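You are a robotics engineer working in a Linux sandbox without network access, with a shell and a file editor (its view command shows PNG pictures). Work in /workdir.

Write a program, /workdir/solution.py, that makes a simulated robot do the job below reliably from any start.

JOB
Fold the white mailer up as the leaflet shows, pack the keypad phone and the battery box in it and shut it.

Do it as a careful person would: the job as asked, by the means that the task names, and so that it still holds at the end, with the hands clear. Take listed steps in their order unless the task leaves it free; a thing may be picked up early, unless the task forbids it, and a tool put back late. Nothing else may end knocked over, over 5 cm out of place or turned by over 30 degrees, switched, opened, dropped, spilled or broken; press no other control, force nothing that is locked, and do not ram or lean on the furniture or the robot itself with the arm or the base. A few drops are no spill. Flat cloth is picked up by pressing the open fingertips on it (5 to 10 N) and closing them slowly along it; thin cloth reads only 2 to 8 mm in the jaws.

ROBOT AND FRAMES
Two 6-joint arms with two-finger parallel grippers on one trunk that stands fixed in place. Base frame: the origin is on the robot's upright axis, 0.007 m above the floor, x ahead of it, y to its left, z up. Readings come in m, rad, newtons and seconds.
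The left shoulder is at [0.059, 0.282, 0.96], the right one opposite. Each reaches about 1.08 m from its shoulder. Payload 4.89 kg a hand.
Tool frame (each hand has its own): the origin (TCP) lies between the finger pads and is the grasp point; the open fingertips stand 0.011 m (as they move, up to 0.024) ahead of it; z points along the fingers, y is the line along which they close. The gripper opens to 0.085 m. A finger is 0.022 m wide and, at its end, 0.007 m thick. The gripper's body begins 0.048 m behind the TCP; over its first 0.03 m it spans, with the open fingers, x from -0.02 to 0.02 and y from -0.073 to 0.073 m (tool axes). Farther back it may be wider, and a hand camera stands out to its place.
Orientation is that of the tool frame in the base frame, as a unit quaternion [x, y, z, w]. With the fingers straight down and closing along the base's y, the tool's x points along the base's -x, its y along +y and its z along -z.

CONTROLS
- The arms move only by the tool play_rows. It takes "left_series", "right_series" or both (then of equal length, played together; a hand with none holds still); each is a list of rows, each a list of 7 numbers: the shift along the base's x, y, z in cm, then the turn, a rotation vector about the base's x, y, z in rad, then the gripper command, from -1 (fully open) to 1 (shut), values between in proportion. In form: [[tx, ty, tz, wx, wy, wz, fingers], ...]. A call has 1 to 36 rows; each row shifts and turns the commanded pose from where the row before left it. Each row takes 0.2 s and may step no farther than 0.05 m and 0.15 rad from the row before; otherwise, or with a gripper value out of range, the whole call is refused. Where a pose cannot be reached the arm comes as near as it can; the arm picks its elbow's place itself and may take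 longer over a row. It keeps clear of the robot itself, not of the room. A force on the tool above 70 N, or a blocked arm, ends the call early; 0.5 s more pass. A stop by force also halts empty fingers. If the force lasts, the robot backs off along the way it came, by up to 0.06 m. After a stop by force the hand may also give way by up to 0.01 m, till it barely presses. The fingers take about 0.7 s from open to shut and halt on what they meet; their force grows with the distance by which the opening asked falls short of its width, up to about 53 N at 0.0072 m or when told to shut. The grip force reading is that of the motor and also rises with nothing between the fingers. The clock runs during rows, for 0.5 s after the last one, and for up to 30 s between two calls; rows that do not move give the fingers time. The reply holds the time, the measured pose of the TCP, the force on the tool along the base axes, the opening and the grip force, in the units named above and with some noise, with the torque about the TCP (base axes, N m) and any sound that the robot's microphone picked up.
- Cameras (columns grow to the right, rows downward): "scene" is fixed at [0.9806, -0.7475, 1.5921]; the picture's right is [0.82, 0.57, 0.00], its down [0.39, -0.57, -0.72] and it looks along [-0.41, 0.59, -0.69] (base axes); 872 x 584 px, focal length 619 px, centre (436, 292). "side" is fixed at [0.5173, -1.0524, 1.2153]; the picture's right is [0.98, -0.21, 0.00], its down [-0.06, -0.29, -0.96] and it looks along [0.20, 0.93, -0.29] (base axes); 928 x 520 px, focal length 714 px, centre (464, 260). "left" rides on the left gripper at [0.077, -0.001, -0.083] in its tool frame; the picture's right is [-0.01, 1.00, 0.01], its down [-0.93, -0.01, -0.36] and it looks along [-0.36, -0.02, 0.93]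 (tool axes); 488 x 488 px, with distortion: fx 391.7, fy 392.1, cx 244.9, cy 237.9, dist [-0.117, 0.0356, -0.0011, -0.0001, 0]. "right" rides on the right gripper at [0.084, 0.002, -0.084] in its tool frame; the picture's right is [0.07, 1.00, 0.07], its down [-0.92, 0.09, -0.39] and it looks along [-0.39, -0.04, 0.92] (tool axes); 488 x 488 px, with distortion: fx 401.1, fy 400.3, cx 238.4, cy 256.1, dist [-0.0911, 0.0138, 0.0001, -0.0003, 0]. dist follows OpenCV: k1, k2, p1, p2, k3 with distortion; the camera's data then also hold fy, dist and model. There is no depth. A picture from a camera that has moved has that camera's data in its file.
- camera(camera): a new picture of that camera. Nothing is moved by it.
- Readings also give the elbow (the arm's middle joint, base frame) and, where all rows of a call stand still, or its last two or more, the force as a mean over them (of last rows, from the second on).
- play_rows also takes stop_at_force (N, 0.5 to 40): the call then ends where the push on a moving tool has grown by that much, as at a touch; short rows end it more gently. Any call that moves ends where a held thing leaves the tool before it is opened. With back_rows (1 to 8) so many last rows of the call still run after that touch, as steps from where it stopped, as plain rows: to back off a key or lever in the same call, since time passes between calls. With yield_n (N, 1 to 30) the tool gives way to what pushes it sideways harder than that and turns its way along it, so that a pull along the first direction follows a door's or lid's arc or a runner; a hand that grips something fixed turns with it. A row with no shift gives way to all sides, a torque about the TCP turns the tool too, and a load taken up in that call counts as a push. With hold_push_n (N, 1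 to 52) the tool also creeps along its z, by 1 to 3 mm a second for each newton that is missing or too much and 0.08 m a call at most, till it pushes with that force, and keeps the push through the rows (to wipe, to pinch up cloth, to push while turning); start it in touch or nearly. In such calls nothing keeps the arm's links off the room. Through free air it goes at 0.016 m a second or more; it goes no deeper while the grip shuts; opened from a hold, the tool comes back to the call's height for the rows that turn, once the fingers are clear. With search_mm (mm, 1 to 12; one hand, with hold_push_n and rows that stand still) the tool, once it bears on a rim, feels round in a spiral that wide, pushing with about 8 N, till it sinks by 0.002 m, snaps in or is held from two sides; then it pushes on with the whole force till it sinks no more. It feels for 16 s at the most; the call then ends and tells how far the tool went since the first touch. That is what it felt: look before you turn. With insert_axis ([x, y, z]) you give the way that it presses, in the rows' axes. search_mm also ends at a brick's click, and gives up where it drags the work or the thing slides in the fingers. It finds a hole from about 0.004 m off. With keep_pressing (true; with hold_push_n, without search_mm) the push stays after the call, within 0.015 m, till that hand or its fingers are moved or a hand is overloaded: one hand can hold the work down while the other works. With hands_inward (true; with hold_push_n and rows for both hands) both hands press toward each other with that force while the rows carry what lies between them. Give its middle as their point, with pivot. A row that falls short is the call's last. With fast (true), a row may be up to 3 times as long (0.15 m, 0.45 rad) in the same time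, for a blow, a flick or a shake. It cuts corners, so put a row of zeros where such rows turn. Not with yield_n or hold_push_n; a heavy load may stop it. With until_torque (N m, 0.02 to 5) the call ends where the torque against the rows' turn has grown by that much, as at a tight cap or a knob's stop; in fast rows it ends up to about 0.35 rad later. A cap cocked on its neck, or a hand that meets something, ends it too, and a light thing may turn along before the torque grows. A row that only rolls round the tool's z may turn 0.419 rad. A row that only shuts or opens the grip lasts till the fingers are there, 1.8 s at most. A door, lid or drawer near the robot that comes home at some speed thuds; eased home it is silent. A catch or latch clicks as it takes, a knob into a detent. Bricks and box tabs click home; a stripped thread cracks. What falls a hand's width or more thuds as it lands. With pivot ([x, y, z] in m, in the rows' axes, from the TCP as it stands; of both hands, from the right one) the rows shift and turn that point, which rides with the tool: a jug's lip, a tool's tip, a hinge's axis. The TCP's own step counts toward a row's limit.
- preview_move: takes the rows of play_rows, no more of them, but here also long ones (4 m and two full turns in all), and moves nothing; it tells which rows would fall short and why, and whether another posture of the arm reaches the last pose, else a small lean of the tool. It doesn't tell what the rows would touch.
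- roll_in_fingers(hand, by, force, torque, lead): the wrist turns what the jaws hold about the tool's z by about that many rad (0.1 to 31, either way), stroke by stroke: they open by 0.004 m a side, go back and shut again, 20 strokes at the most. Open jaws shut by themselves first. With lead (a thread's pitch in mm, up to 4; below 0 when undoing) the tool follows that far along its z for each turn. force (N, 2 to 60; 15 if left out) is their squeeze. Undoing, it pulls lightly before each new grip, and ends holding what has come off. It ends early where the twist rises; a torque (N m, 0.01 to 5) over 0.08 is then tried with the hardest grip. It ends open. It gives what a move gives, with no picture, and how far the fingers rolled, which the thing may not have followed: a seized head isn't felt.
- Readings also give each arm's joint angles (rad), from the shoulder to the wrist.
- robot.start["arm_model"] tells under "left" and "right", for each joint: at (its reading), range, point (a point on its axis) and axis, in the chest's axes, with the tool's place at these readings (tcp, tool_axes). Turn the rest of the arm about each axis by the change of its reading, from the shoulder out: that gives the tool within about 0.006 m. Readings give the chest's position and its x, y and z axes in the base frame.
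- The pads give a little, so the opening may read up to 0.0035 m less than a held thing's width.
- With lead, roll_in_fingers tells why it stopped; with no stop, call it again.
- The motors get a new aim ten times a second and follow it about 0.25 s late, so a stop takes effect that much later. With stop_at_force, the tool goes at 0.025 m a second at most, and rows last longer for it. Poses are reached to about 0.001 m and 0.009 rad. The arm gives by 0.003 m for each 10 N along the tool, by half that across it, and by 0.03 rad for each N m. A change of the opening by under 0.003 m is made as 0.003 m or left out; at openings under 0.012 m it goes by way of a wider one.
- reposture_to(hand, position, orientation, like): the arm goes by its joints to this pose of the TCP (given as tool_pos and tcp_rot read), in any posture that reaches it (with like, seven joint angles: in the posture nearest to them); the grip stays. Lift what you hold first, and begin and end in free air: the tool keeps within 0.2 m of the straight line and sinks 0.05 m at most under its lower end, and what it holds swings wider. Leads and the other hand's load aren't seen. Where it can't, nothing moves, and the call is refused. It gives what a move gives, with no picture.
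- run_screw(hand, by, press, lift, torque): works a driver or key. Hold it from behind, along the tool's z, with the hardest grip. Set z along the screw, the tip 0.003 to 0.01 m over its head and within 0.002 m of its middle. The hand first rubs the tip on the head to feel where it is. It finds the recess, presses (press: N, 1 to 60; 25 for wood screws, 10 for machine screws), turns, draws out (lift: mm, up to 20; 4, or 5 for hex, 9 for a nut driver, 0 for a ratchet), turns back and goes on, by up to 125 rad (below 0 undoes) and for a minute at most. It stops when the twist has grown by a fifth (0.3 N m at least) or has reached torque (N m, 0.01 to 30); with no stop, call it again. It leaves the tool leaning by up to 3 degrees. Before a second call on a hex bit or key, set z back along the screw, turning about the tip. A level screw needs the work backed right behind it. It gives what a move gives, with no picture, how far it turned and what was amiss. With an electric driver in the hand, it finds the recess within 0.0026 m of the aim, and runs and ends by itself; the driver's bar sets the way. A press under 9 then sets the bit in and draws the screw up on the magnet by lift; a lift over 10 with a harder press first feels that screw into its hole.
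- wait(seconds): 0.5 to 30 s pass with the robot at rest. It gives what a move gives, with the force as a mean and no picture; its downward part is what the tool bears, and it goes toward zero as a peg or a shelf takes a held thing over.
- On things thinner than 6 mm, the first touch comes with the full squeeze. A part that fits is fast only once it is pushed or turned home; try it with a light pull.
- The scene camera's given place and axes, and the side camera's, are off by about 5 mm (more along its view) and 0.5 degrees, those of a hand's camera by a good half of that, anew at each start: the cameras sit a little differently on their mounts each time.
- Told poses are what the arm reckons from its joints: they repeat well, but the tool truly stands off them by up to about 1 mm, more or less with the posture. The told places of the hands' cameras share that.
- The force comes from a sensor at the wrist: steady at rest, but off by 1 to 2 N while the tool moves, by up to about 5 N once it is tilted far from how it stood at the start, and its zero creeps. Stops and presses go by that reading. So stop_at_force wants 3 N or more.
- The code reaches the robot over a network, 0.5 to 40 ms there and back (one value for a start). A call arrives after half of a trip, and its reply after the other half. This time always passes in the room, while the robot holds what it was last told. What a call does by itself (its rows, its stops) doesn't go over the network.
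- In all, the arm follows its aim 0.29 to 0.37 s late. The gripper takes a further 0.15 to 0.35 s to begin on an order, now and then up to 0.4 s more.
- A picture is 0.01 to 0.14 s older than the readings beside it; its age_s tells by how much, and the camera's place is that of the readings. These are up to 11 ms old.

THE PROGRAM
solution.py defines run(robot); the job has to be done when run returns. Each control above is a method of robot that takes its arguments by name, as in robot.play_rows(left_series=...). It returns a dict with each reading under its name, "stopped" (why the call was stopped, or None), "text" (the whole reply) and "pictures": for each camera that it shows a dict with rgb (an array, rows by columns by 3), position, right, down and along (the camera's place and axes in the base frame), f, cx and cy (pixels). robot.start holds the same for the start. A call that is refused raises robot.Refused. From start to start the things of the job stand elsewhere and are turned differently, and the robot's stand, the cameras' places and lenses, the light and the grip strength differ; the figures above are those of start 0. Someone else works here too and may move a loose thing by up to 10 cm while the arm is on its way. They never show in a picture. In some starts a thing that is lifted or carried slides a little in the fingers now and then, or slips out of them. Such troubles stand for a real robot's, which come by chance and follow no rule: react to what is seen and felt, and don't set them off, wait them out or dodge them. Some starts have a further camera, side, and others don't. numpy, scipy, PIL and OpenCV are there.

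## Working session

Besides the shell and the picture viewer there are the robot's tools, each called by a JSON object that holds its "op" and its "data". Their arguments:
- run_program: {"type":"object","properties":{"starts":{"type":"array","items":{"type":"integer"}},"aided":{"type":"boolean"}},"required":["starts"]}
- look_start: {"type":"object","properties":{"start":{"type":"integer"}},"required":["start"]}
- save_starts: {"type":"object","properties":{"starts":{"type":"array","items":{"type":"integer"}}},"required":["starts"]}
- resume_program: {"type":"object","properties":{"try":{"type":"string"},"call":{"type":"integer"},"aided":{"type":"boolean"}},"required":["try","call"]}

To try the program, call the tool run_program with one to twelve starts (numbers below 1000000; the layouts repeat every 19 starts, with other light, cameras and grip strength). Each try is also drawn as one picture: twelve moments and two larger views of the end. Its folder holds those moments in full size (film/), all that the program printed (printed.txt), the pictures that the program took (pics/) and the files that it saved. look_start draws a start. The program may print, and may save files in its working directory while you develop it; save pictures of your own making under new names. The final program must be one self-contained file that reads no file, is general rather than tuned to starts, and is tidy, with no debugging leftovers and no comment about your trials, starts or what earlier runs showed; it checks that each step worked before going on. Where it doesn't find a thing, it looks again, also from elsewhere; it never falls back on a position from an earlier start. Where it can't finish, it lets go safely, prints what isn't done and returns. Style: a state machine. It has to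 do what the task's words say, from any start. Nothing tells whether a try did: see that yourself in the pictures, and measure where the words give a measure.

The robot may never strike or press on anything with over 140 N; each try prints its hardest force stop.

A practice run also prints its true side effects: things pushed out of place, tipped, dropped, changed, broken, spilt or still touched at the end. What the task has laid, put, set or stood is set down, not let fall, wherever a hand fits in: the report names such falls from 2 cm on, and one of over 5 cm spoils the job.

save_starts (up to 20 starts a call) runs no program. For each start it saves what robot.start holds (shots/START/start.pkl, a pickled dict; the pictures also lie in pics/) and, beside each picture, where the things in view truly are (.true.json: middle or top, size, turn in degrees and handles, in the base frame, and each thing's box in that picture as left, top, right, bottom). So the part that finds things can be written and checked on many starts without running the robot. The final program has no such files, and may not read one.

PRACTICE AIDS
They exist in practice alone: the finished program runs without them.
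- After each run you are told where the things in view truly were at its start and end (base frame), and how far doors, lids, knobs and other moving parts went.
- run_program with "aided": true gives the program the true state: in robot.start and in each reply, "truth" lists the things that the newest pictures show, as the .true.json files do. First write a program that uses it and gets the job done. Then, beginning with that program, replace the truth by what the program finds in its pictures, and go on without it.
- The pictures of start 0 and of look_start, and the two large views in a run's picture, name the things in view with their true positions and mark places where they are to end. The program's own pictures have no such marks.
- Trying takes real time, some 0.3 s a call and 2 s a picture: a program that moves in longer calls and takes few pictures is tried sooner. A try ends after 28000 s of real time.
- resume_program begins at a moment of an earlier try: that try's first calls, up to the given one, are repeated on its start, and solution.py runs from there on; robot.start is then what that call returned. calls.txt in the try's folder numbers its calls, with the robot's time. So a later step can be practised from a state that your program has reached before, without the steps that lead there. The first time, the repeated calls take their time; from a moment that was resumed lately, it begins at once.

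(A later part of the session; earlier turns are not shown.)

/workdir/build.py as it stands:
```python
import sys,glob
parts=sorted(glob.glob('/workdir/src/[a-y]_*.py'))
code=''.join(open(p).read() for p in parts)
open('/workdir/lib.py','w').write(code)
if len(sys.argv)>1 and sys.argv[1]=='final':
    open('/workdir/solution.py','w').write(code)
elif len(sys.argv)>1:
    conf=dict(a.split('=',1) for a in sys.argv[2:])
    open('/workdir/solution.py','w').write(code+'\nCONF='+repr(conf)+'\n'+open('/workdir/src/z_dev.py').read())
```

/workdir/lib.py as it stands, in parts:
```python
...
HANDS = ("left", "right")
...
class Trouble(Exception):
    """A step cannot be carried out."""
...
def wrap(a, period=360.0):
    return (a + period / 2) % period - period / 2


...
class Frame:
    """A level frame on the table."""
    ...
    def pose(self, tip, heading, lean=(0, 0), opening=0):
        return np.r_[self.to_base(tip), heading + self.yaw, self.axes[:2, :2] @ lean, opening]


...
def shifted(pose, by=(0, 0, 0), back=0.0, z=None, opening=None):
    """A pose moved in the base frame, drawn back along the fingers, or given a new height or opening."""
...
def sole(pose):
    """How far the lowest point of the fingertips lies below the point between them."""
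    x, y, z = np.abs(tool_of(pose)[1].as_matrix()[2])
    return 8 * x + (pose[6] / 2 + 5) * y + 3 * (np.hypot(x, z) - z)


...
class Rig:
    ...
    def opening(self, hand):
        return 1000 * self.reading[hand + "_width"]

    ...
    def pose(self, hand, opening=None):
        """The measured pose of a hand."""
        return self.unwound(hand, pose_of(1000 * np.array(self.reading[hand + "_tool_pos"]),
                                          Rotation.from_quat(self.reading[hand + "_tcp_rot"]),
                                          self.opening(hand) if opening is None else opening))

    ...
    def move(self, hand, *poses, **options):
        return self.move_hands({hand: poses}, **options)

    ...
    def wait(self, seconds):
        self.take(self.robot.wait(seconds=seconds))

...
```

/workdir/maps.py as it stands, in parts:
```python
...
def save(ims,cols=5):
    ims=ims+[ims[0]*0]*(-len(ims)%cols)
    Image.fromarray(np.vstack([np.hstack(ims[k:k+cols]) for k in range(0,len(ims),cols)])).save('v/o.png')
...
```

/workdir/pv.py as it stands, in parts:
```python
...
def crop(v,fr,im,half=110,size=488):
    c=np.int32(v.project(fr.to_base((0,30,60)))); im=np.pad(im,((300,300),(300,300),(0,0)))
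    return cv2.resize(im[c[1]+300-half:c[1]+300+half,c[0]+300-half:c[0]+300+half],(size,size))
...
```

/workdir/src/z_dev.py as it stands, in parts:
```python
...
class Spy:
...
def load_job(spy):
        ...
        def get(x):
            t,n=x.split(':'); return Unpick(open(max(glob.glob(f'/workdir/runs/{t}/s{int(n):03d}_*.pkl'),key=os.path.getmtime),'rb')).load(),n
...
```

{"op": "resume_program", "data": {"try": "053_start10", "call": 287}}

```text
start 10: the program ran to its end; ended at 623 s after 10 calls; force stops 0; side effects: pk battery broken; the hand isn't clear of pk battery; picture: runs/054_start10/film.png
truly, at the start (base frame, m): white mailer middle [0.727, 0.19, 0.749], turned 101.0 degrees; keypad phone middle [0.957, -0.03, 0.755], turned 146.0 degrees; white mailer inside top [0.723, 0.189, 0.75], turned 101.0 degrees; battery box middle [0.507, 0.475, 0.756], turned 99.0 degrees; white mailer right lid wing middle [0.544, 0.259, 0.749], turned to 0.0 degrees (shut 90.0, open 0.0); white mailer right back ear middle [0.624, 0.285, 0.749], turned to 0.0 degrees (shut 90.0, open 0.0); white mailer right inner wall middle [0.69, 0.375, 0.749], turned to 0.0 degrees (shut 90.0, open 0.0); white mailer right wall top middle [0.696, 0.343, 0.749], turned to 0.0 degrees (shut 90.0, open 0.0); white mailer tuck flap middle [0.488, 0.142, 0.749], turned to -0.0 degrees (shut 90.0, open 0.0); white mailer lid middle [0.565, 0.158, 0.749], turned to -0.0 degrees (shut 90.0, open 0.0); white mailer right outer wall middle [0.703, 0.311, 0.749], turned to -0.0 degrees (shut 90.0, open 0.0); white mailer back wall middle [0.645, 0.174, 0.749], turned to -0.0 degrees (shut 90.0, open 0.0)
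truly, at the end (base frame, m): white mailer middle [0.644, 0.128, 0.749], turned -102.0 degrees; keypad phone middle [0.64, 0.127, 0.758], turned 168.0 degrees; white mailer inside top [0.648, 0.127, 0.75], turned -102.0 degrees; battery box middle [0.507, 0.475, 0.756], turned 99.0 degrees; white mailer right lid wing middle [0.693, 0.012, 0.858], turned to 1.4 degrees (shut 90.0, open 0.0); white mailer right wall top middle [0.625, 0.04, 0.808], turned to 88.3 degrees (shut 90.0, open 0.0); white mailer tuck flap middle [0.74, 0.108, 0.931], turned to 1.1 degrees (shut 90.0, open 0.0); white mailer left front ear middle [0.633, 0.223, 0.777], turned to 89.5 degrees (shut 90.0, open 0.0); white mailer right front ear middle [0.596, 0.046, 0.777], turned to 89.5 degrees (shut 90.0, open 0.0); white mailer right outer wall middle [0.625, 0.037, 0.778], turned to 89.5 degrees (shut 90.0, open 0.0); white mailer right inner wall middle [0.626, 0.044, 0.779], turned to 91.0 degrees (shut 90.0, open 0.0); white mailer right back ear middle [0.656, 0.034, 0.777], turned to 89.5 degrees (shut 90.0, open 0.0); white mailer left outer wall middle [0.664, 0.22, 0.778], turned to 89.5 degrees (shut 90.0, open 0.0); white mailer lid middle [0.715, 0.113, 0.857], turned to -18.5 degrees (shut 90.0, open 0.0); white mailer left wall top middle [0.663, 0.216, 0.808], turned to 93.5 degrees (shut 90.0, open 0.0); white mailer left inner wall middle [0.662, 0.213, 0.778], turned to 85.8 degrees (shut 90.0, open 0.0)
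truly, parts that move: white mailer right lid wing turns from 90 (shut) to 0 (open) degrees: 0 at the start, 0 to 3.9 on the way, 1.4 at the end; white mailer right back ear turns from 90 (shut) to 0 (open) degrees: 0 at the start, -18.1 to 157.5 on the way, 89.5 at the end; white mailer right inner wall turns from 90 (shut) to 0 (open) degrees: 0 at the start, 0 to 114.3 on the way, 91 at the end; white mailer right wall top turns from 90 (shut) to 0 (open) degrees: 0 at the start, 0 to 89.7 on the way, 88.3 at the end; white mailer tuck flap turns from 90 (shut) to 0 (open) degrees: -0 at the start, -0 to 1.2 on the way, 1.1 at the end; white mailer lid turns from 90 (shut) to 0 (open) degrees: -0 at the start, -40.2 to 7.8 on the way, -18.5 at the end; white mailer right outer wall turns from 90 (shut) to 0 (open) degrees: -0 at the start, -0 to 90.6 on the way, 89.5 at the end; white mailer back wall turns from 90 (shut) to 0 (open) degrees: -0 at the start, -0 to 144.3 on the way, 89 at the end
```

```bash
cd /workdir && ./lg
```

```text
/workdir/runs/054_start10
begin 19:30:04
ask 55.3 w 55.20 g 0.1 F [-0.1 -0.4  0.4] t611.0  []
ask 54.7 w 55.20 g 0.1 F [-0.1 -0.8  0.7] t613.9  []
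ask 54.1 w 54.70 g 0.8 F [-0.3 -0.3  0.8] t616.5  []
ask 53.5 w 54.70 g 2.7 F [-0.1 -0.2  1.1] t619.4  []
ask 52.9 w 59.20 g 1.9 F [0.2 0.5 1.1] t622.8 stopped in row 2 (left hand): the held thing left the tool; the commanded pose is now the measured one ['heard: crack']
real 11 19:30:15
```

```bash
cd /workdir && cat > exp.py <<'E'
def experiment(spy):
    r=spy.start; hand=max(HANDS,key=lambda h:r[h+'_width'] if r[h+'_tool_pos'][2]<0.83 else 0); w0=1000*r[hand+'_width']
    def show(tag,r):
        print(f"{tag} w {1000*r[hand+'_width']:.2f} g {r[hand+'_grasp_force']} F {np.round(r[hand+'_wrist_force'],1)} t{r['t']:.1f}",[l[:150] for l in r['text'].split('\n') if not l.startswith(('left_','right_','chest','t:','left joints','right joints'))] or '')
    def go(w,n=2): show(f'ask {w:.1f}',spy.play_rows(**{hand+'_series':[[0,0,0,0,0,0,1-w/42.5]]*n}))
    for w in (53.6,53.3,53.0,52.4):
        go(60); go(w)
        for t in (0.5,2): show('  wait',spy.wait(seconds=t))
E
python3 build.py dev exp=exp.py
```

```text
(no output)
```

{"op": "resume_program", "data": {"try": "053_start10", "call": 287}}

```text
start 10: the program ran to its end; ended at 634 s after 16 calls; force stops 0; side effects: pk battery is still touched; picture: runs/055_start10/film.png
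truly, at the start (base frame, m): white mailer middle [0.727, 0.19, 0.749], turned 101.0 degrees; keypad phone middle [0.957, -0.03, 0.755], turned 146.0 degrees; white mailer inside top [0.723, 0.189, 0.75], turned 101.0 degrees; battery box middle [0.507, 0.475, 0.756], turned 99.0 degrees; white mailer right lid wing middle [0.544, 0.259, 0.749], turned to 0.0 degrees (shut 90.0, open 0.0); white mailer right back ear middle [0.624, 0.285, 0.749], turned to 0.0 degrees (shut 90.0, open 0.0); white mailer right inner wall middle [0.69, 0.375, 0.749], turned to 0.0 degrees (shut 90.0, open 0.0); white mailer right wall top middle [0.696, 0.343, 0.749], turned to 0.0 degrees (shut 90.0, open 0.0); white mailer tuck flap middle [0.488, 0.142, 0.749], turned to -0.0 degrees (shut 90.0, open 0.0); white mailer lid middle [0.565, 0.158, 0.749], turned to -0.0 degrees (shut 90.0, open 0.0); white mailer right outer wall middle [0.703, 0.311, 0.749], turned to -0.0 degrees (shut 90.0, open 0.0); white mailer back wall middle [0.645, 0.174, 0.749], turned to -0.0 degrees (shut 90.0, open 0.0)
truly, at the end (base frame, m): white mailer middle [0.644, 0.128, 0.749], turned -102.0 degrees; keypad phone middle [0.64, 0.127, 0.758], turned 168.0 degrees; white mailer inside top [0.648, 0.127, 0.75], turned -102.0 degrees; battery box middle [0.507, 0.475, 0.756], turned 98.0 degrees; white mailer right lid wing middle [0.693, 0.012, 0.858], turned to 1.4 degrees (shut 90.0, open 0.0); white mailer right wall top middle [0.625, 0.04, 0.808], turned to 88.3 degrees (shut 90.0, open 0.0); white mailer tuck flap middle [0.74, 0.108, 0.931], turned to 1.1 degrees (shut 90.0, open 0.0); white mailer right outer wall middle [0.625, 0.037, 0.778], turned to 89.5 degrees (shut 90.0,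 open 0.0); white mailer left outer wall middle [0.664, 0.22, 0.778], turned to 89.5 degrees (shut 90.0, open 0.0); white mailer lid middle [0.715, 0.113, 0.857], turned to -18.5 degrees (shut 90.0, open 0.0); white mailer left wall top middle [0.663, 0.216, 0.808], turned to 93.5 degrees (shut 90.0, open 0.0); white mailer left inner wall middle [0.662, 0.213, 0.778], turned to 85.8 degrees (shut 90.0, open 0.0); white mailer left back ear middle [0.693, 0.21, 0.777], turned to 89.5 degrees (shut 90.0, open 0.0); white mailer front wall middle [0.591, 0.14, 0.778], turned to 89.7 degrees (shut 90.0, open 0.0); white mailer back wall middle [0.698, 0.117, 0.778], turned to 89.0 degrees (shut 90.0, open 0.0); white mailer left lid wing middle [0.737, 0.214, 0.858], turned to 1.3 degrees (shut 90.0, open 0.0)
truly, parts that move: white mailer right lid wing turns from 90 (shut) to 0 (open) degrees: 0 at the start, 0 to 1.4 on the way, 1.4 at the end; white mailer right back ear turns from 90 (shut) to 0 (open) degrees: 0 at the start, 0 to 0 on the way, 0 at the end; white mailer right inner wall turns from 90 (shut) to 0 (open) degrees: 0 at the start, 0 to 0 on the way, 0 at the end; white mailer right wall top turns from 90 (shut) to 0 (open) degrees: 0 at the start, 0 to 88.3 on the way, 88.3 at the end; white mailer tuck flap turns from 90 (shut) to 0 (open) degrees: -0 at the start, -0 to 1.1 on the way, 1.1 at the end; white mailer lid turns from 90 (shut) to 0 (open) degrees: -0 at the start, -18.5 to -0 on the way, -18.5 at the end; white mailer right outer wall turns from 90 (shut) to 0 (open) degrees: -0 at the start, -0 to 89.5 on the way, 89.5 at the end; white mailer back wall turns from 90 (shut) to 0 (open) degrees: -0 at the start, -0 to 89 on the way,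 89 at the end
```

```bash
cd /workdir && ./lg
```

```text
/workdir/runs/055_start10
begin 19:32:04
ask 60.0 w 60.50 g 0.0 F [-0.3 -0.4  0.9] t610.0 
ask 53.6 w 54.40 g 3.7 F [-0.4  0.3  1. ] t611.2 
  wait w 54.40 g 4.0 F [-0.4  0.4  1.3] t612.2 
  wait w 54.40 g 3.3 F [-0.8 -0.1  1.2] t614.7 
ask 60.0 w 60.00 g 0.0 F [-0.6  0.1  0.5] t616.2 
ask 53.3 w 54.40 g 3.7 F [-0.7  0.1  1.1] t617.7 
  wait w 54.40 g 4.4 F [-0.3  0.2  0.8] t618.7 
  wait w 54.40 g 3.8 F [-0.6  0.2  1. ] t621.2 
ask 60.0 w 60.00 g 0.2 F [-0.5  0.2  0.6] t622.6 
ask 53.0 w 54.40 g 4.6 F [-0.6  0.3  0.5] t623.9 
  wait w 54.40 g 4.3 F [-0.5  0.3  0.9] t624.9 
  wait w 54.40 g 4.8 F [-0.6  0.3  0.8] t627.4 
ask 60.0 w 60.00 g 0.0 F [-0.6  0.5  0.4] t628.9 
ask 52.4 w 54.40 g 7.5 F [-0.6  0.5  0.9] t630.4 
  wait w 54.40 g 7.2 F [-0.4  0.7  0.8] t631.4 
  wait w 54.40 g 7.2 F [-0.2  0.6  0.6] t633.9 
real 22 19:32:25
```

```bash
cd /workdir && ls runs/054_start10/film runs/054_start10/pics | head -40; cat > exp.py <<'E'
def experiment(spy):
    from PIL import Image
    r=spy.start; hand=max(HANDS,key=lambda h:r[h+'_width'] if r[h+'_tool_pos'][2]<0.83 else 0); w0=1000*r[hand+'_width']
    def show(tag,r):
        print(f"{tag} w {1000*r[hand+'_width']:.2f} g {r[hand+'_grasp_force']} F {np.round(r[hand+'_wrist_force'],1)} t{r['t']:.1f}",[l[:150] for l in r['text'].split('\n') if not l.startswith(('left_','right_','chest','t:','left joints','right joints'))] or ''); return 'crack' in r['text']
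    def go(w,n=2): return show(f'ask {w:.1f}',spy.play_rows(**{hand+'_series':[[0,0,0,0,0,0,1-w/42.5]]*n}))
    def pic(n): Image.fromarray(spy.camera(camera=hand)['pictures'][hand]['rgb']).save(n+'.png'); print(spy.T['battery box'])
    pic('a')
    for k in range(14):
        if go(52.7 if k%2==0 else 53.6) or go(55.9): break
    pic('b'); show('wait',spy.wait(seconds=1)); go(62); pic('c')
E
python3 build.py dev exp=exp.py
```

```text
runs/054_start10/film:
00_0s.png
01_32s.png
02_66s.png
03_96s.png
04_124s.png
05_166s.png
06_203s.png
07_259s.png
08_323s.png
09_403s.png
10_507s.png
11_623s.pngls: cannot access 'runs/054_start10/pics': No such file or directory
```

{"op": "resume_program", "data": {"try": "053_start10", "call": 287, "aided": true}}

```text
start 10: the program ran to its end; ended at 614 s after 6 calls; force stops 0; side effects: pk battery broken; the hand isn't clear of pk battery; picture: runs/056_start10/film.png
truly, at the start (base frame, m): white mailer middle [0.727, 0.19, 0.749], turned 101.0 degrees; keypad phone middle [0.957, -0.03, 0.755], turned 146.0 degrees; white mailer inside top [0.723, 0.189, 0.75], turned 101.0 degrees; battery box middle [0.507, 0.475, 0.756], turned 99.0 degrees; white mailer right lid wing middle [0.544, 0.259, 0.749], turned to 0.0 degrees (shut 90.0, open 0.0); white mailer right back ear middle [0.624, 0.285, 0.749], turned to 0.0 degrees (shut 90.0, open 0.0); white mailer right inner wall middle [0.69, 0.375, 0.749], turned to 0.0 degrees (shut 90.0, open 0.0); white mailer right wall top middle [0.696, 0.343, 0.749], turned to 0.0 degrees (shut 90.0, open 0.0); white mailer tuck flap middle [0.488, 0.142, 0.749], turned to -0.0 degrees (shut 90.0, open 0.0); white mailer lid middle [0.565, 0.158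, 0.749], turned to -0.0 degrees (shut 90.0, open 0.0); white mailer right outer wall middle [0.703, 0.311, 0.749], turned to -0.0 degrees (shut 90.0, open 0.0); white mailer back wall middle [0.645, 0.174, 0.749], turned to -0.0 degrees (shut 90.0, open 0.0)
truly, at the end (base frame, m): white mailer middle [0.644, 0.128, 0.749], turned -102.0 degrees; keypad phone middle [0.64, 0.127, 0.758], turned 168.0 degrees; white mailer inside top [0.648, 0.127, 0.75], turned -102.0 degrees; battery box middle [0.507, 0.475, 0.756], turned 99.0 degrees; white mailer right lid wing middle [0.693, 0.012, 0.858], turned to 1.4 degrees (shut 90.0, open 0.0); white mailer right wall top middle [0.625, 0.04, 0.808], turned to 88.3 degrees (shut 90.0, open 0.0); white mailer tuck flap middle [0.74, 0.108, 0.931], turned to 1.1 degrees (shut 90.0, open 0.0); white mailer right outer wall middle [0.625, 0.037, 0.778], turned to 89.5 degrees (shut 90.0, open 0.0); white mailer left outer wall middle [0.664, 0.22, 0.778], turned to 89.5 degrees (shut 90.0, open 0.0); white mailer lid middle [0.715, 0.113, 0.857], turned to -18.5 degrees (shut 90.0, open 0.0); white mailer left wall top middle [0.663, 0.216, 0.808], turned to 93.5 degrees (shut 90.0, open 0.0); white mailer left inner wall middle [0.662, 0.213, 0.778], turned to 85.8 degrees (shut 90.0, open 0.0); white mailer left back ear middle [0.693, 0.21, 0.777], turned to 89.5 degrees (shut 90.0, open 0.0); white mailer front wall middle [0.591, 0.14, 0.778], turned to 89.7 degrees (shut 90.0, open 0.0); white mailer back wall middle [0.698, 0.117, 0.778], turned to 89.0 degrees (shut 90.0, open 0.0); white mailer left lid wing middle [0.737, 0.214, 0.858], turned to 1.3 degrees (shut 90.0, open 0.0)
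truly, parts that move: white mailer right lid wing turns from 90 (shut) to 0 (open) degrees: 0 at the start, 0 to 1.4 on the way, 1.4 at the end; white mailer right back ear turns from 90 (shut) to 0 (open) degrees: 0 at the start, 0 to 0 on the way, 0 at the end; white mailer right inner wall turns from 90 (shut) to 0 (open) degrees: 0 at the start, 0 to 0 on the way, 0 at the end; white mailer right wall top turns from 90 (shut) to 0 (open) degrees: 0 at the start, 0 to 88.3 on the way, 88.3 at the end; white mailer tuck flap turns from 90 (shut) to 0 (open) degrees: -0 at the start, -0 to 1.1 on the way, 1.1 at the end; white mailer lid turns from 90 (shut) to 0 (open) degrees: -0 at the start, -18.5 to -0 on the way, -18.5 at the end; white mailer right outer wall turns from 90 (shut) to 0 (open) degrees: -0 at the start, -0 to 89.5 on the way, 89.5 at the end; white mailer back wall turns from 90 (shut) to 0 (open) degrees: -0 at the start, -0 to 89 on the way, 89 at the end
```

```bash
cd /workdir && ./lg | cut -c1-150
```

```text
/workdir/runs/056_start10
begin 19:33:08
{'name': 'battery box', 'centre': [0.507, 0.475, 0.756], 'size': [0.055, 0.089, 0.018], 'yaw': 99.0, 'tilt': 0, 'foot_top_z': [0.747, 0.765]}
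ask 52.7 w 54.70 g 0.1 F [-0.9 -0.1  0.7] t610.5 ['heard: crack', 'stopped in row 2 (left hand): the held thing left the tool; the commanded pose is n
{'name': 'battery box', 'centre': [0.507, 0.475, 0.756], 'size': [0.055, 0.089, 0.018], 'yaw': 99.0, 'tilt': 0, 'foot_top_z': [0.747, 0.765]}
wait w 51.50 g 0.0 F [-0.8  0.   0.8] t612.1 
ask 62.0 w 61.60 g 0.0 F [-0.7  0.1  0.8] t613.8 
{'name': 'battery box', 'centre': [0.507, 0.475, 0.756], 'size': [0.055, 0.089, 0.018], 'yaw': 99.0, 'tilt': 0, 'foot_top_z': [0.747, 0.765]}
real 6 19:33:14
```

```bash
cd /workdir && cat > exp.py <<'E'
QUIET=1
def experiment(spy):
    job=load_job(spy); rig=job.rig; hand='left'; rng=np.random.default_rng(1); z0=job.box.origin[2]
    for lean,z in ((12,4),(0,4),(25,4),(0,8),(6,4),(0,2)):
        out=''
        for k in range(45):
            if k%9==0:
                spy.camera(camera=hand); t=spy.T['battery box']; fr=Frame(*(1000*np.array(t['centre'][:2])),z0,t['yaw'])
                if abs(wrap(fr.yaw-rig.aim[hand][3],180))>45: fr=Frame(*fr.origin,fr.yaw+90)
                hd=0 if abs(wrap(fr.yaw-rig.aim[hand][3]))<90 else 180
            w=globals().get('W',54.6)
            p=fr.pose((rng.uniform(-3,3),rng.uniform(-1,1),4),hd+rng.uniform(-.6,.6),(lean,0),w+rng.uniform(4,6)); p=shifted(p,z=z0+max(z,sole(p)+2))
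            rig.move(hand,p,speed=30); rig.move(hand,shifted(p,opening=w-rng.uniform(1.5,3.5)),still=1)
            r=rig.reading; c='C' if 'crack' in r['text'] else 'S' if r['stopped'] else 'w' if abs(rig.opening(hand)-w)>1 else '.'
            out+=c+(f'({rig.opening(hand):.1f})' if c!='.' else '')
            if c=='C':
                rig.move(hand,shifted(p,opening=47),still=4); globals()['W']=rig.opening(hand)
        print(lean,z,out,globals().get('W'))
E
python3 build.py dev exp=exp.py load=053_start10:277 n=287
```

```text
(no output)
```

{"op": "resume_program", "data": {"try": "053_start10", "call": 287, "aided": true}}

```text
start 10: the program ran to its end; ended at 1418 s after 570 calls; force stops 0; side effects: pk battery is still touched; picture: runs/057_start10/film.png
truly, at the start (base frame, m): white mailer middle [0.727, 0.19, 0.749], turned 101.0 degrees; keypad phone middle [0.957, -0.03, 0.755], turned 146.0 degrees; white mailer inside top [0.723, 0.189, 0.75], turned 101.0 degrees; battery box middle [0.507, 0.475, 0.756], turned 99.0 degrees; white mailer right lid wing middle [0.544, 0.259, 0.749], turned to 0.0 degrees (shut 90.0, open 0.0); white mailer right back ear middle [0.624, 0.285, 0.749], turned to 0.0 degrees (shut 90.0, open 0.0); white mailer right inner wall middle [0.69, 0.375, 0.749], turned to 0.0 degrees (shut 90.0, open 0.0); white mailer right wall top middle [0.696, 0.343, 0.749], turned to 0.0 degrees (shut 90.0, open 0.0); white mailer tuck flap middle [0.488, 0.142, 0.749], turned to -0.0 degrees (shut 90.0, open 0.0); white mailer lid middle [0.565, 0.158, 0.749], turned to -0.0 degrees (shut 90.0, open 0.0); white mailer right outer wall middle [0.703, 0.311, 0.749], turned to -0.0 degrees (shut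 90.0, open 0.0); white mailer back wall middle [0.645, 0.174, 0.749], turned to -0.0 degrees (shut 90.0, open 0.0)
truly, at the end (base frame, m): white mailer middle [0.644, 0.128, 0.749], turned -102.0 degrees; keypad phone middle [0.64, 0.127, 0.758], turned 168.0 degrees; white mailer inside top [0.648, 0.127, 0.75], turned -102.0 degrees; battery box middle [0.505, 0.499, 0.756], turned 96.0 degrees; white mailer right lid wing middle [0.693, 0.012, 0.858], turned to 1.4 degrees (shut 90.0, open 0.0); white mailer right wall top middle [0.625, 0.04, 0.808], turned to 88.3 degrees (shut 90.0, open 0.0); white mailer tuck flap middle [0.74, 0.108, 0.931], turned to 1.1 degrees (shut 90.0, open 0.0); white mailer right outer wall middle [0.625, 0.037, 0.778], turned to 89.5 degrees (shut 90.0, open 0.0); white mailer lid middle [0.715, 0.113, 0.857], turned to -18.5 degrees (shut 90.0, open 0.0); white mailer left outer wall middle [0.664, 0.22, 0.778], turned to 89.5 degrees (shut 90.0, open 0.0); white mailer left wall top middle [0.663, 0.216, 0.808], turned to 93.5 degrees (shut 90.0, open 0.0); white mailer left inner wall middle [0.662, 0.213, 0.778], turned to 85.8 degrees (shut 90.0, open 0.0); white mailer front wall middle [0.591, 0.14, 0.778], turned to 89.7 degrees (shut 90.0, open 0.0); white mailer left back ear middle [0.693, 0.21, 0.777], turned to 89.5 degrees (shut 90.0, open 0.0); white mailer back wall middle [0.698, 0.117, 0.778], turned to 89.0 degrees (shut 90.0, open 0.0); white mailer left lid wing middle [0.737, 0.214, 0.858], turned to 1.3 degrees (shut 90.0, open 0.0)
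truly, parts that move: white mailer right lid wing turns from 90 (shut) to 0 (open) degrees: 0 at the start, 0 to 1.4 on the way, 1.4 at the end; white mailer right back ear turns from 90 (shut) to 0 (open) degrees: 0 at the start, 0 to 0 on the way, 0 at the end; white mailer right inner wall turns from 90 (shut) to 0 (open) degrees: 0 at the start, 0 to 0 on the way, 0 at the end; white mailer right wall top turns from 90 (shut) to 0 (open) degrees: 0 at the start, 0 to 88.3 on the way, 88.3 at the end; white mailer tuck flap turns from 90 (shut) to 0 (open) degrees: -0 at the start, -0 to 1.1 on the way, 1.1 at the end; white mailer lid turns from 90 (shut) to 0 (open) degrees: -0 at the start, -18.5 to -0 on the way, -18.5 at the end; white mailer right outer wall turns from 90 (shut) to 0 (open) degrees: -0 at the start, -0 to 89.5 on the way, 89.5 at the end; white mailer back wall turns from 90 (shut) to 0 (open) degrees: -0 at the start, -0 to 89 on the way, 89 at the end
```

```bash
cd /workdir && ./lg | cut -c1-250; ./ln 053_start14 100 128 170
```

```text
/workdir/runs/057_start10
begin 19:33:54
12 4 ..S(56.3)w(52.5)w(51.5)w(52.0)w(52.0)w(52.8)w(52.0)w(52.0)w(52.8)w(52.0)w(52.0)w(51.5)w(52.5)w(51.5)w(52.0)w(52.8)w(52.8)w(52.0)w(52.0)w(52.8)w(52.0)w(52.0)w(52.0)w(53.1)w(52.0)w(52.0)w(52.0)w(53.1)w(53.1)w(51.5)w(52.5)w(52.0)w(52.8)w(52.8)w(52.
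0 4 w(52.8)w(51.5).w(52.5)w(52.0)w(52.8)w(52.8)w(52.0)w(52.8)w(52.8)w(52.8)w(52.8)w(52.5)w(52.0)w(53.1)w(52.0)w(53.1)w(52.0)w(53.1)w(52.0)w(53.1)w(53.1)w(52.0)w(52.0)w(52.0)w(53.1)w(53.1)w(52.0)w(52.0)w(52.0)w(52.0)w(53.1)w(53.1)w(52.0)w(53.1)w(52.0)
25 4 w(52.0)w(53.1)w(53.1)w(52.0)w(51.5)w(52.5)w(52.5)w(52.5)w(52.0)w(52.0)w(52.8)w(52.8)w(52.0)w(52.0)w(52.0)w(52.0)w(52.8)w(52.0)w(52.0)w(52.8)w(53.1)w(53.1)w(52.0)w(53.1)w(51.5)w(52.5)w(52.5)w(52.5)w(52.0)w(52.8)w(52.8)w(52.8)w(52.0)w(52.0)w(52.0)
0 8 w(52.0)w(52.0)w(52.8)w(52.8)w(51.5).w(52.5)w(52.5)w(52.0)w(52.0)w(52.0)w(52.8)w(52.0)w(52.8)w(51.5)w(52.0)w(52.0)w(52.8)w(52.0)w(52.8)w(52.0)w(52.0)w(52.8)w(51.5)w(52.0)w(52.0)w(52.8)w(52.8)w(52.8)w(52.0)w(52.0)w(52.0)w(52.8)w(52.8)w(52.0)w(52.8)
6 4 w(52.5)w(51.5)w(52.8)w(52.8)w(52.8)w(52.0)w(52.0)w(52.8)w(52.8)w(52.0)w(52.8)w(52.8)w(52.0)w(52.5)w(52.5)w(52.5)w(52.5)w(52.5).w(52.0)w(52.8)w(52.0)w(52.8)w(52.0)w(52.0)w(52.8)w(52.8)w(52.0)w(52.0)w(52.8)w(52.0)w(52.0)w(52.0)w(52.8)w(52.0)w(52.8)
0 2 w(52.5)w(52.0)w(52.0)w(52.0)w(52.0)w(52.8)w(52.8)w(52.0)w(52.5)w(52.0)w(53.1)w(52.0)w(52.0)w(52.0)w(51.5).w(52.5).w(52.5)w(52.5)w(52.0)w(52.0)w(52.0)w(52.0)w(52.8)w(52.0)w(52.8)w(52.0)w(52.8)w(52.8)w(52.0)w(52.8)w(52.0)w(52.0)w(52.0)w(52.0).w(52.
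real 625 19:44:19
#100 t220 step_aside R(180,-70,199) e(0,0,-1) F(1,-1,2)
#101 t223 bear_down L(-40,18,40) e(0,0,0) F(0,0,-1)
#102 t226 bear_down L(-40,19,3) e(0,1,15) F(-2,-11,36) box(0,0,1 -0/0) B=27
#103 t226 bear_down L(-40,19,3) e(0,4,15) F(2,-1,36)
> obs sup 0.96 1.5s err [-0.9 -0.3] 0.2 F=32/33 B=27/27
== check 106
== fold_front 106
#107 t231 fold_front lF(2,-1,37) R(46,-139,8) e(1,0,-1) F(0,0,2) box(1,0,1 -0/0)
#108 t234 fold_front lF(-2,-2,4) R(45,-26,35) e(0,0,0) F(1,-2,4) box(0,3,1 1/0) F=136 lfe=-4 rfe=-4 lo=0 ro=0 stopped in row 13 (left hand): the force on the tool passed 
fold_front: a hand did not get through: stopped in row 13 (left hand): the force on the tool passed its limit at 70 N (the readings are from after the stop); the commande
== recover 108
#109 t236 withdraw R(55,-39,101) e(0,-1,-2) F(1,0,1) box(2,7,1 4/0) F=70 lfe=-1 rfe=-1
#110 t237 let_go L(-40,20,14) e(0,-1,-2) F(0,-1,-1)
#111 t239 withdraw L(-67,19,80) e(0,-1,-1) F(0,0,-2)
#112 t245 step_aside R(180,-70,200) e(0,0,0) F(2,0,2)
#113 t251 step_aside L(-180,-70,200) e(0,0,0) F(0,-1,-1)
> obs sup 0.95 2.0s err [-0.3  0.4] -0.1 F=70/70 floor=0 F=70/70 B=27/27
== fold_front 117
#118 t258 bear_down L(-40,19,40) e(0,1,0) F(-1,0,-1) box(0,0,1 0/0)
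#119 t261 bear_down L(-40,18,3) e(0,0,15) F(-2,-10,34)
#120 t261 bear_down L(-40,19,3) e(0,3,16) F(0,-4,35)
#121 t266 fold_front lF(1,-4,35) R(45,-139,9) e(0,0,1) F(0,-1,2)
#122 t269 fold_front lF(0,-2,34) R(45,-24,31) e(0,-3,4) F(1,-11,9) box(0,1,1 0/0) F=143 lfe=-15 rfe=-15 lo=1
#123 t276 wait lF(0,-2,34) rF(2,-8,6) box(1,1,1 0/0) F=145 lfe=-25 rfe=-25
#124 t278 fold_front lF(0,-2,35) R(45,-89,36) e(0,0,1) F(1,0,2) F=85 lfe=-10 rfe=-10
#125 t283 step_aside lF(0,-3,35) R(180,-69,200) e(0,1,0) F(1,-1,2)
> obs sup 0.89 1.2s err [-1.2  0.1] 0.2 F=85/85
== check 128
== fold_back 128
```

```bash
cd /workdir && python3 - <<'E'
from PIL import Image
import numpy as np
ims=[np.array(Image.open(f'runs/056_start10/{n}.png').convert('RGB').crop((94,170,394,420)).resize((600,500),Image.LANCZOS)) for n in 'abc']
Image.fromarray(np.hstack(ims)).save('v/o.png')
E
cut -c1-600 runs/057_start10/log.txt | grep -o "[SC]([0-9.]*)" | tr '\n' ' '; cat runs/056_start10/log.txt | grep -o "heard.*"; grep -l "left the tool" runs/05[23]*/log.txt; grep -h "left the tool" runs/05[23]*/log.txt | cut -c1-60
```

```text
S(56.3) heard: crack', 'stopped in row 2 (left hand): the held thing left the tool; the commanded pose is now the measured one']
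runs/052_start1/log.txt
runs/052_start3/log.txt
runs/052_start4/log.txt
runs/053_start0/log.txt
runs/053_start10/log.txt
runs/053_start14/log.txt
runs/053_start16/log.txt
runs/053_start2/log.txt
runs/053_start5/log.txt
runs/053_start7/log.txt
runs/053_start8/log.txt
#315 t686 tuck_flap lF(-5,-6,18) R(1,-16,114) e(0,0,0) F(1,-
#234 t504 roll_side R(76,13,30) e(0,0,0) F(-2,-1,3) w40 ro=9
#343 t724 tuck_flap lF(-1,-4,6) R(1,-16,113) e(0,0,0) F(0,-2
#319 t683 tuck_flap R(0,-15,114) e(0,0,0) F(1,-1,3) w42 L=40
#205 t456 roll_side R(80,12,26) e(0,0,0) F(-2,2,3) w28 rbe=9
#236 t527 roll_side L(-76,12,30) e(0,0,0) F(0,1,1) w38 lfe=9
#238 t529 roll_side L(-81,12,26) e(0,0,0) F(1,0,2) w28 box(0
#288 t610 grip_gently L(-311,-204,4) e(0,0,0) F(1,-1,4) w50 
pack: a hand did not get through: stopped in row 2 (left han
#371 t772 tuck_flap lF(1,-1,5) R(-1,-17,113) e(0,0,0) F(2,-1
#374 t776 tuck_flap lF(0,-2,5) R(-1,-13,104) e(0,0,0) F(1,-2
#221 t546 roll_side R(76,13,29) e(0,0,0) F(1,0,5) w39 box(0,
#339 t804 tuck_flap L(0,-15,114) e(0,0,0) F(-1,-1,3) w42 rF(
#199 t462 roll_side L(-81,12,27) e(0,0,0) F(2,0,3) w28 lfe=8
#314 t681 tuck_flap R(0,-16,113) e(0,0,0) F(0,-2,3) w42 box(
#188 t425 roll_side L(-88,11,31) e(0,0,0) F(-4,-1,-2) w14 bo
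#300 t628 tuck_flap lF(-2,-3,2) R(0,-14,115) e(0,0,0) F(1,-2
#303 t632 tuck_flap lF(-2,-2,4) R(0,-14,103) e(0,0,0) F(0,-2
#239 t543 roll_side L(-84,11,27) e(0,0,0) F(2,0,0) w22 box(0
#384 t833 tuck_flap L(1,-13,105) e(0,0,0) F(-1,-2,3) w38 L=4
#210 t476 roll_side R(87,13,30) e(0,0,0) F(-3,-1,1) w14 box(
#237 t536 roll_side L(-88,13,30) e(0,0,0) F(-1,0,-1) w14 box
#348 t748 tuck_flap lF(0,-2,4) R(1,-16,115) e(0,0,0) F(-1,-2
#336 t729 tuck_flap R(0,-13,104) e(0,0,0) F(1,0,4) w36 box(1
```

View /workdir/v/o.png

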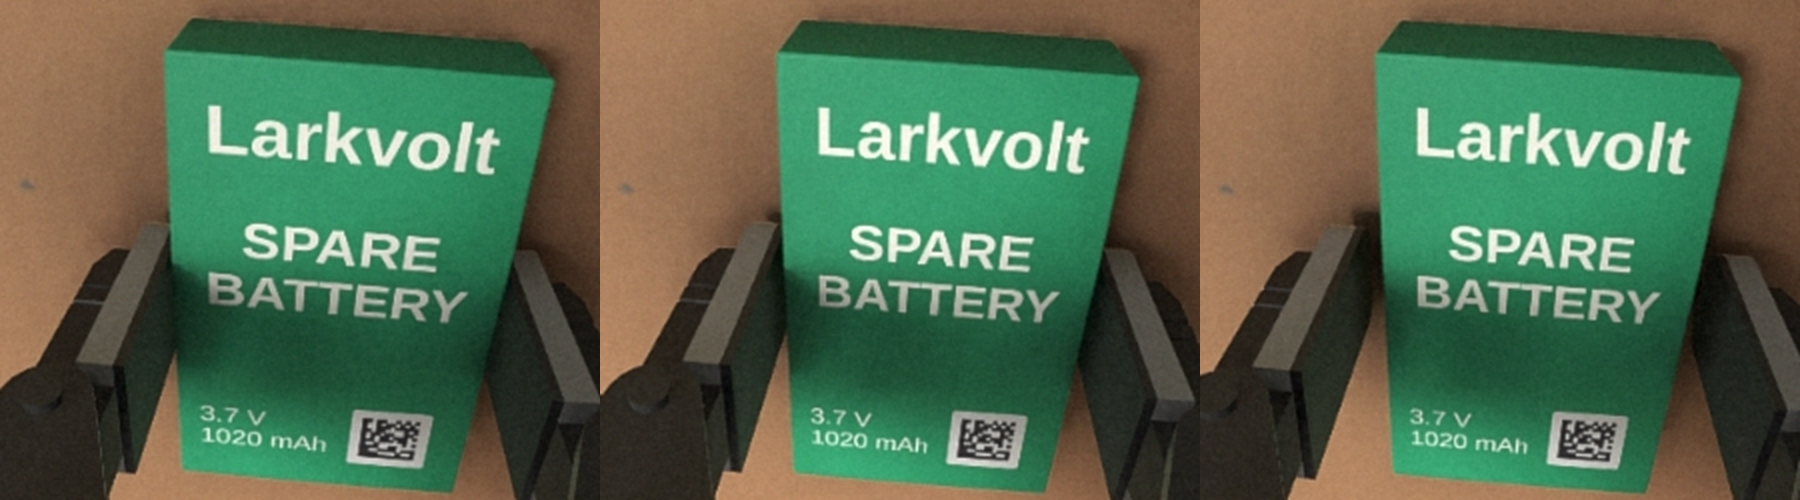

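```bash
cd /workdir; cat > exp.py <<'E'
def experiment(spy):
    hand='left'
    def go(w,n=2,dz=0,show=True):
        r=spy.play_rows(**{hand+'_series':[[0,0,dz,0,0,0,1-w/42.5]]*n})
        if show: print(f"{1000*r[hand+'_width']:.1f}/{r[hand+'_grasp_force']}",end=' ')
        if r['stopped'] or 'crack' in r['text']: print('EVENT','crack' in r['text']); raise Trouble()
    for w,n in ((54.2,3),(53.9,8),(53.6,10),(53.3,10)):
        print('\nask',w,end=': ')
        for k in range(n): go(w+3.2+0.1*k,1,show=False); go(w)
    print('\nlift',end=' '); go(53.3,2,1); spy.camera(camera=hand); print(spy.T['battery box']['centre']); go(53.3,4,-.5)
    for k in range(3):
        print('\ntighten',end=' '); go(57,1,show=False); go(53.8); go(50.7)
    for w,n in ((53.0,8),(52.7,8),(52.3,8),(51.5,8)):
        print('\nask',w,end=': ')
        for k in range(n): go(max(w+3.2,55.5)+0.1*k,1,show=False); go(w)
E
python3 build.py dev exp=exp.py
```

```text
(no output)
```

{"op": "resume_program", "data": {"try": "053_start10", "call": 287, "aided": true}}

```text
start 10: the program ran to its end; ended at 674 s after 44 calls; force stops 0; side effects: pk battery broken; the hand isn't clear of pk battery; picture: runs/058_start10/film.png
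truly, at the start (base frame, m): white mailer middle [0.727, 0.19, 0.749], turned 101.0 degrees; keypad phone middle [0.957, -0.03, 0.755], turned 146.0 degrees; white mailer inside top [0.723, 0.189, 0.75], turned 101.0 degrees; battery box middle [0.507, 0.475, 0.756], turned 99.0 degrees; white mailer right lid wing middle [0.544, 0.259, 0.749], turned to 0.0 degrees (shut 90.0, open 0.0); white mailer right back ear middle [0.624, 0.285, 0.749], turned to 0.0 degrees (shut 90.0, open 0.0); white mailer right inner wall middle [0.69, 0.375, 0.749], turned to 0.0 degrees (shut 90.0, open 0.0); white mailer right wall top middle [0.696, 0.343, 0.749], turned to 0.0 degrees (shut 90.0, open 0.0); white mailer tuck flap middle [0.488, 0.142, 0.749], turned to -0.0 degrees (shut 90.0, open 0.0); white mailer lid middle [0.565, 0.158, 0.749], turned to -0.0 degrees (shut 90.0, open 0.0); white mailer right outer wall middle [0.703, 0.311, 0.749], turned to -0.0 degrees (shut 90.0, open 0.0); white mailer back wall middle [0.645, 0.174, 0.749], turned to -0.0 degrees (shut 90.0, open 0.0)
truly, at the end (base frame, m): white mailer middle [0.644, 0.128, 0.749], turned -102.0 degrees; keypad phone middle [0.64, 0.127, 0.758], turned 168.0 degrees; white mailer inside top [0.648, 0.127, 0.75], turned -102.0 degrees; battery box middle [0.507, 0.475, 0.756], turned 98.0 degrees; white mailer right lid wing middle [0.693, 0.012, 0.858], turned to 1.4 degrees (shut 90.0, open 0.0); white mailer right wall top middle [0.625, 0.04, 0.808], turned to 88.3 degrees (shut 90.0, open 0.0); white mailer tuck flap middle [0.74, 0.108, 0.931], turned to 1.1 degrees (shut 90.0, open 0.0); white mailer right outer wall middle [0.625, 0.037, 0.778], turned to 89.5 degrees (shut 90.0,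 open 0.0); white mailer left outer wall middle [0.664, 0.22, 0.778], turned to 89.5 degrees (shut 90.0, open 0.0); white mailer lid middle [0.715, 0.113, 0.857], turned to -18.5 degrees (shut 90.0, open 0.0); white mailer left wall top middle [0.663, 0.216, 0.808], turned to 93.5 degrees (shut 90.0, open 0.0); white mailer left inner wall middle [0.662, 0.213, 0.778], turned to 85.8 degrees (shut 90.0, open 0.0); white mailer left back ear middle [0.693, 0.21, 0.777], turned to 89.5 degrees (shut 90.0, open 0.0); white mailer front wall middle [0.591, 0.14, 0.778], turned to 89.7 degrees (shut 90.0, open 0.0); white mailer back wall middle [0.698, 0.117, 0.778], turned to 89.0 degrees (shut 90.0, open 0.0); white mailer left lid wing middle [0.737, 0.214, 0.858], turned to 1.3 degrees (shut 90.0, open 0.0)
truly, parts that move: white mailer right lid wing turns from 90 (shut) to 0 (open) degrees: 0 at the start, 0 to 1.4 on the way, 1.4 at the end; white mailer right back ear turns from 90 (shut) to 0 (open) degrees: 0 at the start, 0 to 0 on the way, 0 at the end; white mailer right inner wall turns from 90 (shut) to 0 (open) degrees: 0 at the start, 0 to 0 on the way, 0 at the end; white mailer right wall top turns from 90 (shut) to 0 (open) degrees: 0 at the start, 0 to 88.3 on the way, 88.3 at the end; white mailer tuck flap turns from 90 (shut) to 0 (open) degrees: -0 at the start, -0 to 1.1 on the way, 1.1 at the end; white mailer lid turns from 90 (shut) to 0 (open) degrees: -0 at the start, -18.5 to -0 on the way, -18.5 at the end; white mailer right outer wall turns from 90 (shut) to 0 (open) degrees: -0 at the start, -0 to 89.5 on the way, 89.5 at the end; white mailer back wall turns from 90 (shut) to 0 (open) degrees: -0 at the start, -0 to 89 on the way,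 89 at the end
```

```bash
cd /workdir && ./lg | cut -c1-250; for s in 0 2 5 7 8 10 16; do sed -n '/^== fold_front/,/^== check/p' runs/053_start$s/log.txt | sed -n 3,4p | cut -c1-130; done
```

```text
/workdir/runs/058_start10
begin 19:45:41

ask 54.2: 54.4/3.5 54.7/1.3 54.7/0.5 
ask 53.9: 54.7/2.8 54.7/1.1 54.7/2.9 54.7/1.5 54.7/2.9 54.7/1.6 54.7/3.4 54.7/1.1 
ask 53.6: 54.7/3.1 54.7/1.0 54.7/3.0 54.7/1.7 54.4/2.7 54.7/1.0 54.4/3.4 54.7/0.6 54.4/3.7 54.7/1.3 
ask 53.3: 61.1/1.8 EVENT True
go:6 < experiment:9 < run:1910 Trouble()
real 57 19:46:38
#105 t218 fold_front L(-44,-25,31) e(1,-3,4) F(1,-10,9) rF(-2,-1,35) box(0,1,1 -1/0) F=143 lfe=-15 rfe=-15 lo=0 ro=0
#106 t224 wait lF(1,-7,5) rF(-2,0,35) box(0,2,1 -1/0) F=145 lfe=-23 rfe=-23
#87 t180 fold_front L(-45,-26,31) e(0,-5,4) F(-1,-13,6) rF(-2,0,36) box(-2,1,2 -0/0) F=142 lfe=-14 rfe=-14 lo=0
#88 t187 wait lF(0,-9,4) rF(-2,0,36) box(-1,1,2 -0/0) F=144 lfe=-20 rfe=-20
#165 t353 fold_front lF(-1,-1,34) R(44,-24,31) e(-1,-3,3) F(0,-13,9) F=143 lfe=-16 rfe=-16 lo=0 ro=0
#166 t360 wait lF(-1,-1,34) rF(0,-8,4) F=145 lfe=-24 rfe=-24
#135 t282 fold_front L(-45,-24,31) e(0,-3,4) F(0,-10,8) rF(0,-1,36) box(-2,2,1 -1/0) F=142 lfe=-14 rfe=-14 lo=0
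#136 t288 wait lF(1,-7,6) rF(0,0,36) F=144 lfe=-21 rfe=-21
#123 t264 fold_front L(-45,-24,31) e(0,-3,4) F(-1,-12,9) rF(0,2,35) F=143 lfe=-16 rfe=-16 lo=0
#124 t271 wait lF(0,-8,5) rF(0,3,34) box(-1,1,1 0/0) F=145 lfe=-25 rfe=-25
#132 t267 fold_front L(-44,-24,31) e(1,-3,3) F(0,-10,7) rF(0,0,34) F=142 lfe=-13 rfe=-13 ro=0
#133 t273 wait lF(1,-7,5) rF(0,0,34) F=143 lfe=-19 rfe=-19
#100 t209 fold_front L(-46,-25,30) e(-1,-3,3) F(1,-11,8) rF(2,-1,33) box(-1,2,1 -1/0) F=143 lfe=-16 rfe=-16 lo=0 ro=0
#101 t215 wait lF(-1,-9,5) rF(2,0,33) F=145 lfe=-23 rfe=-23
```

```bash
cd /workdir && cat > exp.py <<'E'
def experiment(spy):
    hand='left'
    def sh(r,t0): print(f"[{r['t']-t0:.2f}] {1000*r[hand+'_width']:.1f}/{r[hand+'_grasp_force']}/{np.linalg.norm(r[hand+'_wrist_force']):.0f}",'CRACK'*('crack' in r['text'])+'STOP'*bool(r['stopped']),end=' '); return r
    r=spy.start
    for w in (52.7,52.7,52.0,51.0):
        t0=r['t']; print('\nask',w,end=': '); r=sh(spy.play_rows(left_series=[[0,0,0.02,0,0,0,1-w/42.5]]),t0)
        for k in range(16):
            time.sleep(0.03 if k<10 else 0.15); r=sh(spy.camera(camera='left'),t0)
        if r[hand+'_width']<0.053: break
        r=spy.play_rows(left_series=[[0,0,-0.01,0,0,0,1-56/42.5]]*2); r=spy.wait(seconds=1)
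E
python3 build.py dev exp=exp.py
```

```text
(no output)
```

{"op": "resume_program", "data": {"try": "053_start10", "call": 287}}

```text
start 10: the program ran to its end; ended at 610 s after 2 calls; force stops 0; side effects: pk battery broken; picture: runs/059_start10/film.png
truly, at the start (base frame, m): white mailer middle [0.727, 0.19, 0.749], turned 101.0 degrees; keypad phone middle [0.957, -0.03, 0.755], turned 146.0 degrees; white mailer inside top [0.723, 0.189, 0.75], turned 101.0 degrees; battery box middle [0.507, 0.475, 0.756], turned 99.0 degrees; white mailer right lid wing middle [0.544, 0.259, 0.749], turned to 0.0 degrees (shut 90.0, open 0.0); white mailer right back ear middle [0.624, 0.285, 0.749], turned to 0.0 degrees (shut 90.0, open 0.0); white mailer right inner wall middle [0.69, 0.375, 0.749], turned to 0.0 degrees (shut 90.0, open 0.0); white mailer right wall top middle [0.696, 0.343, 0.749], turned to 0.0 degrees (shut 90.0, open 0.0); white mailer tuck flap middle [0.488, 0.142, 0.749], turned to -0.0 degrees (shut 90.0, open 0.0); white mailer lid middle [0.565, 0.158, 0.749], turned to -0.0 degrees (shut 90.0, open 0.0); white mailer right outer wall middle [0.703, 0.311, 0.749], turned to -0.0 degrees (shut 90.0, open 0.0); white mailer back wall middle [0.645, 0.174, 0.749], turned to -0.0 degrees (shut 90.0, open 0.0)
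truly, at the end (base frame, m): white mailer middle [0.644, 0.128, 0.749], turned -102.0 degrees; keypad phone middle [0.64, 0.127, 0.758], turned 168.0 degrees; white mailer inside top [0.648, 0.127, 0.75], turned -102.0 degrees; battery box middle [0.507, 0.475, 0.756], turned 99.0 degrees; white mailer right lid wing middle [0.693, 0.012, 0.858], turned to 1.4 degrees (shut 90.0, open 0.0); white mailer right wall top middle [0.625, 0.04, 0.808], turned to 88.3 degrees (shut 90.0, open 0.0); white mailer tuck flap middle [0.74, 0.108, 0.931], turned to 1.1 degrees (shut 90.0, open 0.0); white mailer right outer wall middle [0.625, 0.037, 0.778], turned to 89.5 degrees (shut 90.0, open 0.0); white mailer left outer wall middle [0.664, 0.22, 0.778], turned to 89.5 degrees (shut 90.0, open 0.0); white mailer lid middle [0.715, 0.113, 0.857], turned to -18.5 degrees (shut 90.0, open 0.0); white mailer left wall top middle [0.663, 0.216, 0.808], turned to 93.5 degrees (shut 90.0, open 0.0); white mailer left inner wall middle [0.662, 0.213, 0.778], turned to 85.8 degrees (shut 90.0, open 0.0); white mailer left back ear middle [0.693, 0.21, 0.777], turned to 89.5 degrees (shut 90.0, open 0.0); white mailer front wall middle [0.591, 0.14, 0.778], turned to 89.7 degrees (shut 90.0, open 0.0); white mailer back wall middle [0.698, 0.117, 0.778], turned to 89.0 degrees (shut 90.0, open 0.0); white mailer left lid wing middle [0.737, 0.214, 0.858], turned to 1.3 degrees (shut 90.0, open 0.0)
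truly, parts that move: white mailer right lid wing turns from 90 (shut) to 0 (open) degrees: 0 at the start, 0 to 1.4 on the way, 1.4 at the end; white mailer right back ear turns from 90 (shut) to 0 (open) degrees: 0 at the start, 0 to 0 on the way, 0 at the end; white mailer right inner wall turns from 90 (shut) to 0 (open) degrees: 0 at the start, 0 to 0 on the way, 0 at the end; white mailer right wall top turns from 90 (shut) to 0 (open) degrees: 0 at the start, 0 to 88.3 on the way, 88.3 at the end; white mailer tuck flap turns from 90 (shut) to 0 (open) degrees: -0 at the start, -0 to 1.1 on the way, 1.1 at the end; white mailer lid turns from 90 (shut) to 0 (open) degrees: -0 at the start, -18.5 to -0 on the way, -18.5 at the end; white mailer right outer wall turns from 90 (shut) to 0 (open) degrees: -0 at the start, -0 to 89.5 on the way, 89.5 at the end; white mailer back wall turns from 90 (shut) to 0 (open) degrees: -0 at the start, -0 to 89 on the way, 89 at the end
```

```bash
cd /workdir && ./lg | cut -c1-420
```

```text
/workdir/runs/059_start10
begin 19:47:44

ask 52.7: [1.60] 52.5/38.3/2  sh:3 < experiment:8 < run:1910 KeyError('t')
real 2 19:47:46
```

```bash
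cd /workdir && cat > exp.py <<'E'
def experiment(spy):
    hand='left'; T=[spy.start['t']]
    def sh(r):
        s=f"[{r['t']-T[0]:.1f}]{1000*r[hand+'_width']:.1f}/{r[hand+'_grasp_force']:.0f}"+'C'*('crack' in r['text'])+'S'*bool(r['stopped']); T[0]=r['t']; return s
    def go(w): return sh(spy.play_rows(left_series=[[0,0,0,0,0,0,1-w/42.5]]))
    def wait(): return sh(spy.wait(seconds=0.5))[5:]
    print(sh(spy.play_rows(left_series=[[0,0,0.02,0,0,0,1-52.7/42.5]])),wait(),wait(),wait())
    print([k for k in spy.camera(camera='left')],[k for k in spy.preview_move(left_series=[[0]*7])])
    for w in (50.6,50.2,49.8,49.4,49.0,48.4,47.6,46.5,45):
        print(w,end=': ')
        for up in (3.2,3.4,6,9):
            go(max(w+up,52)); print(go(w),wait(),end='  ')
        print()
E
python3 build.py dev exp=exp.py
```

```text
(no output)
```

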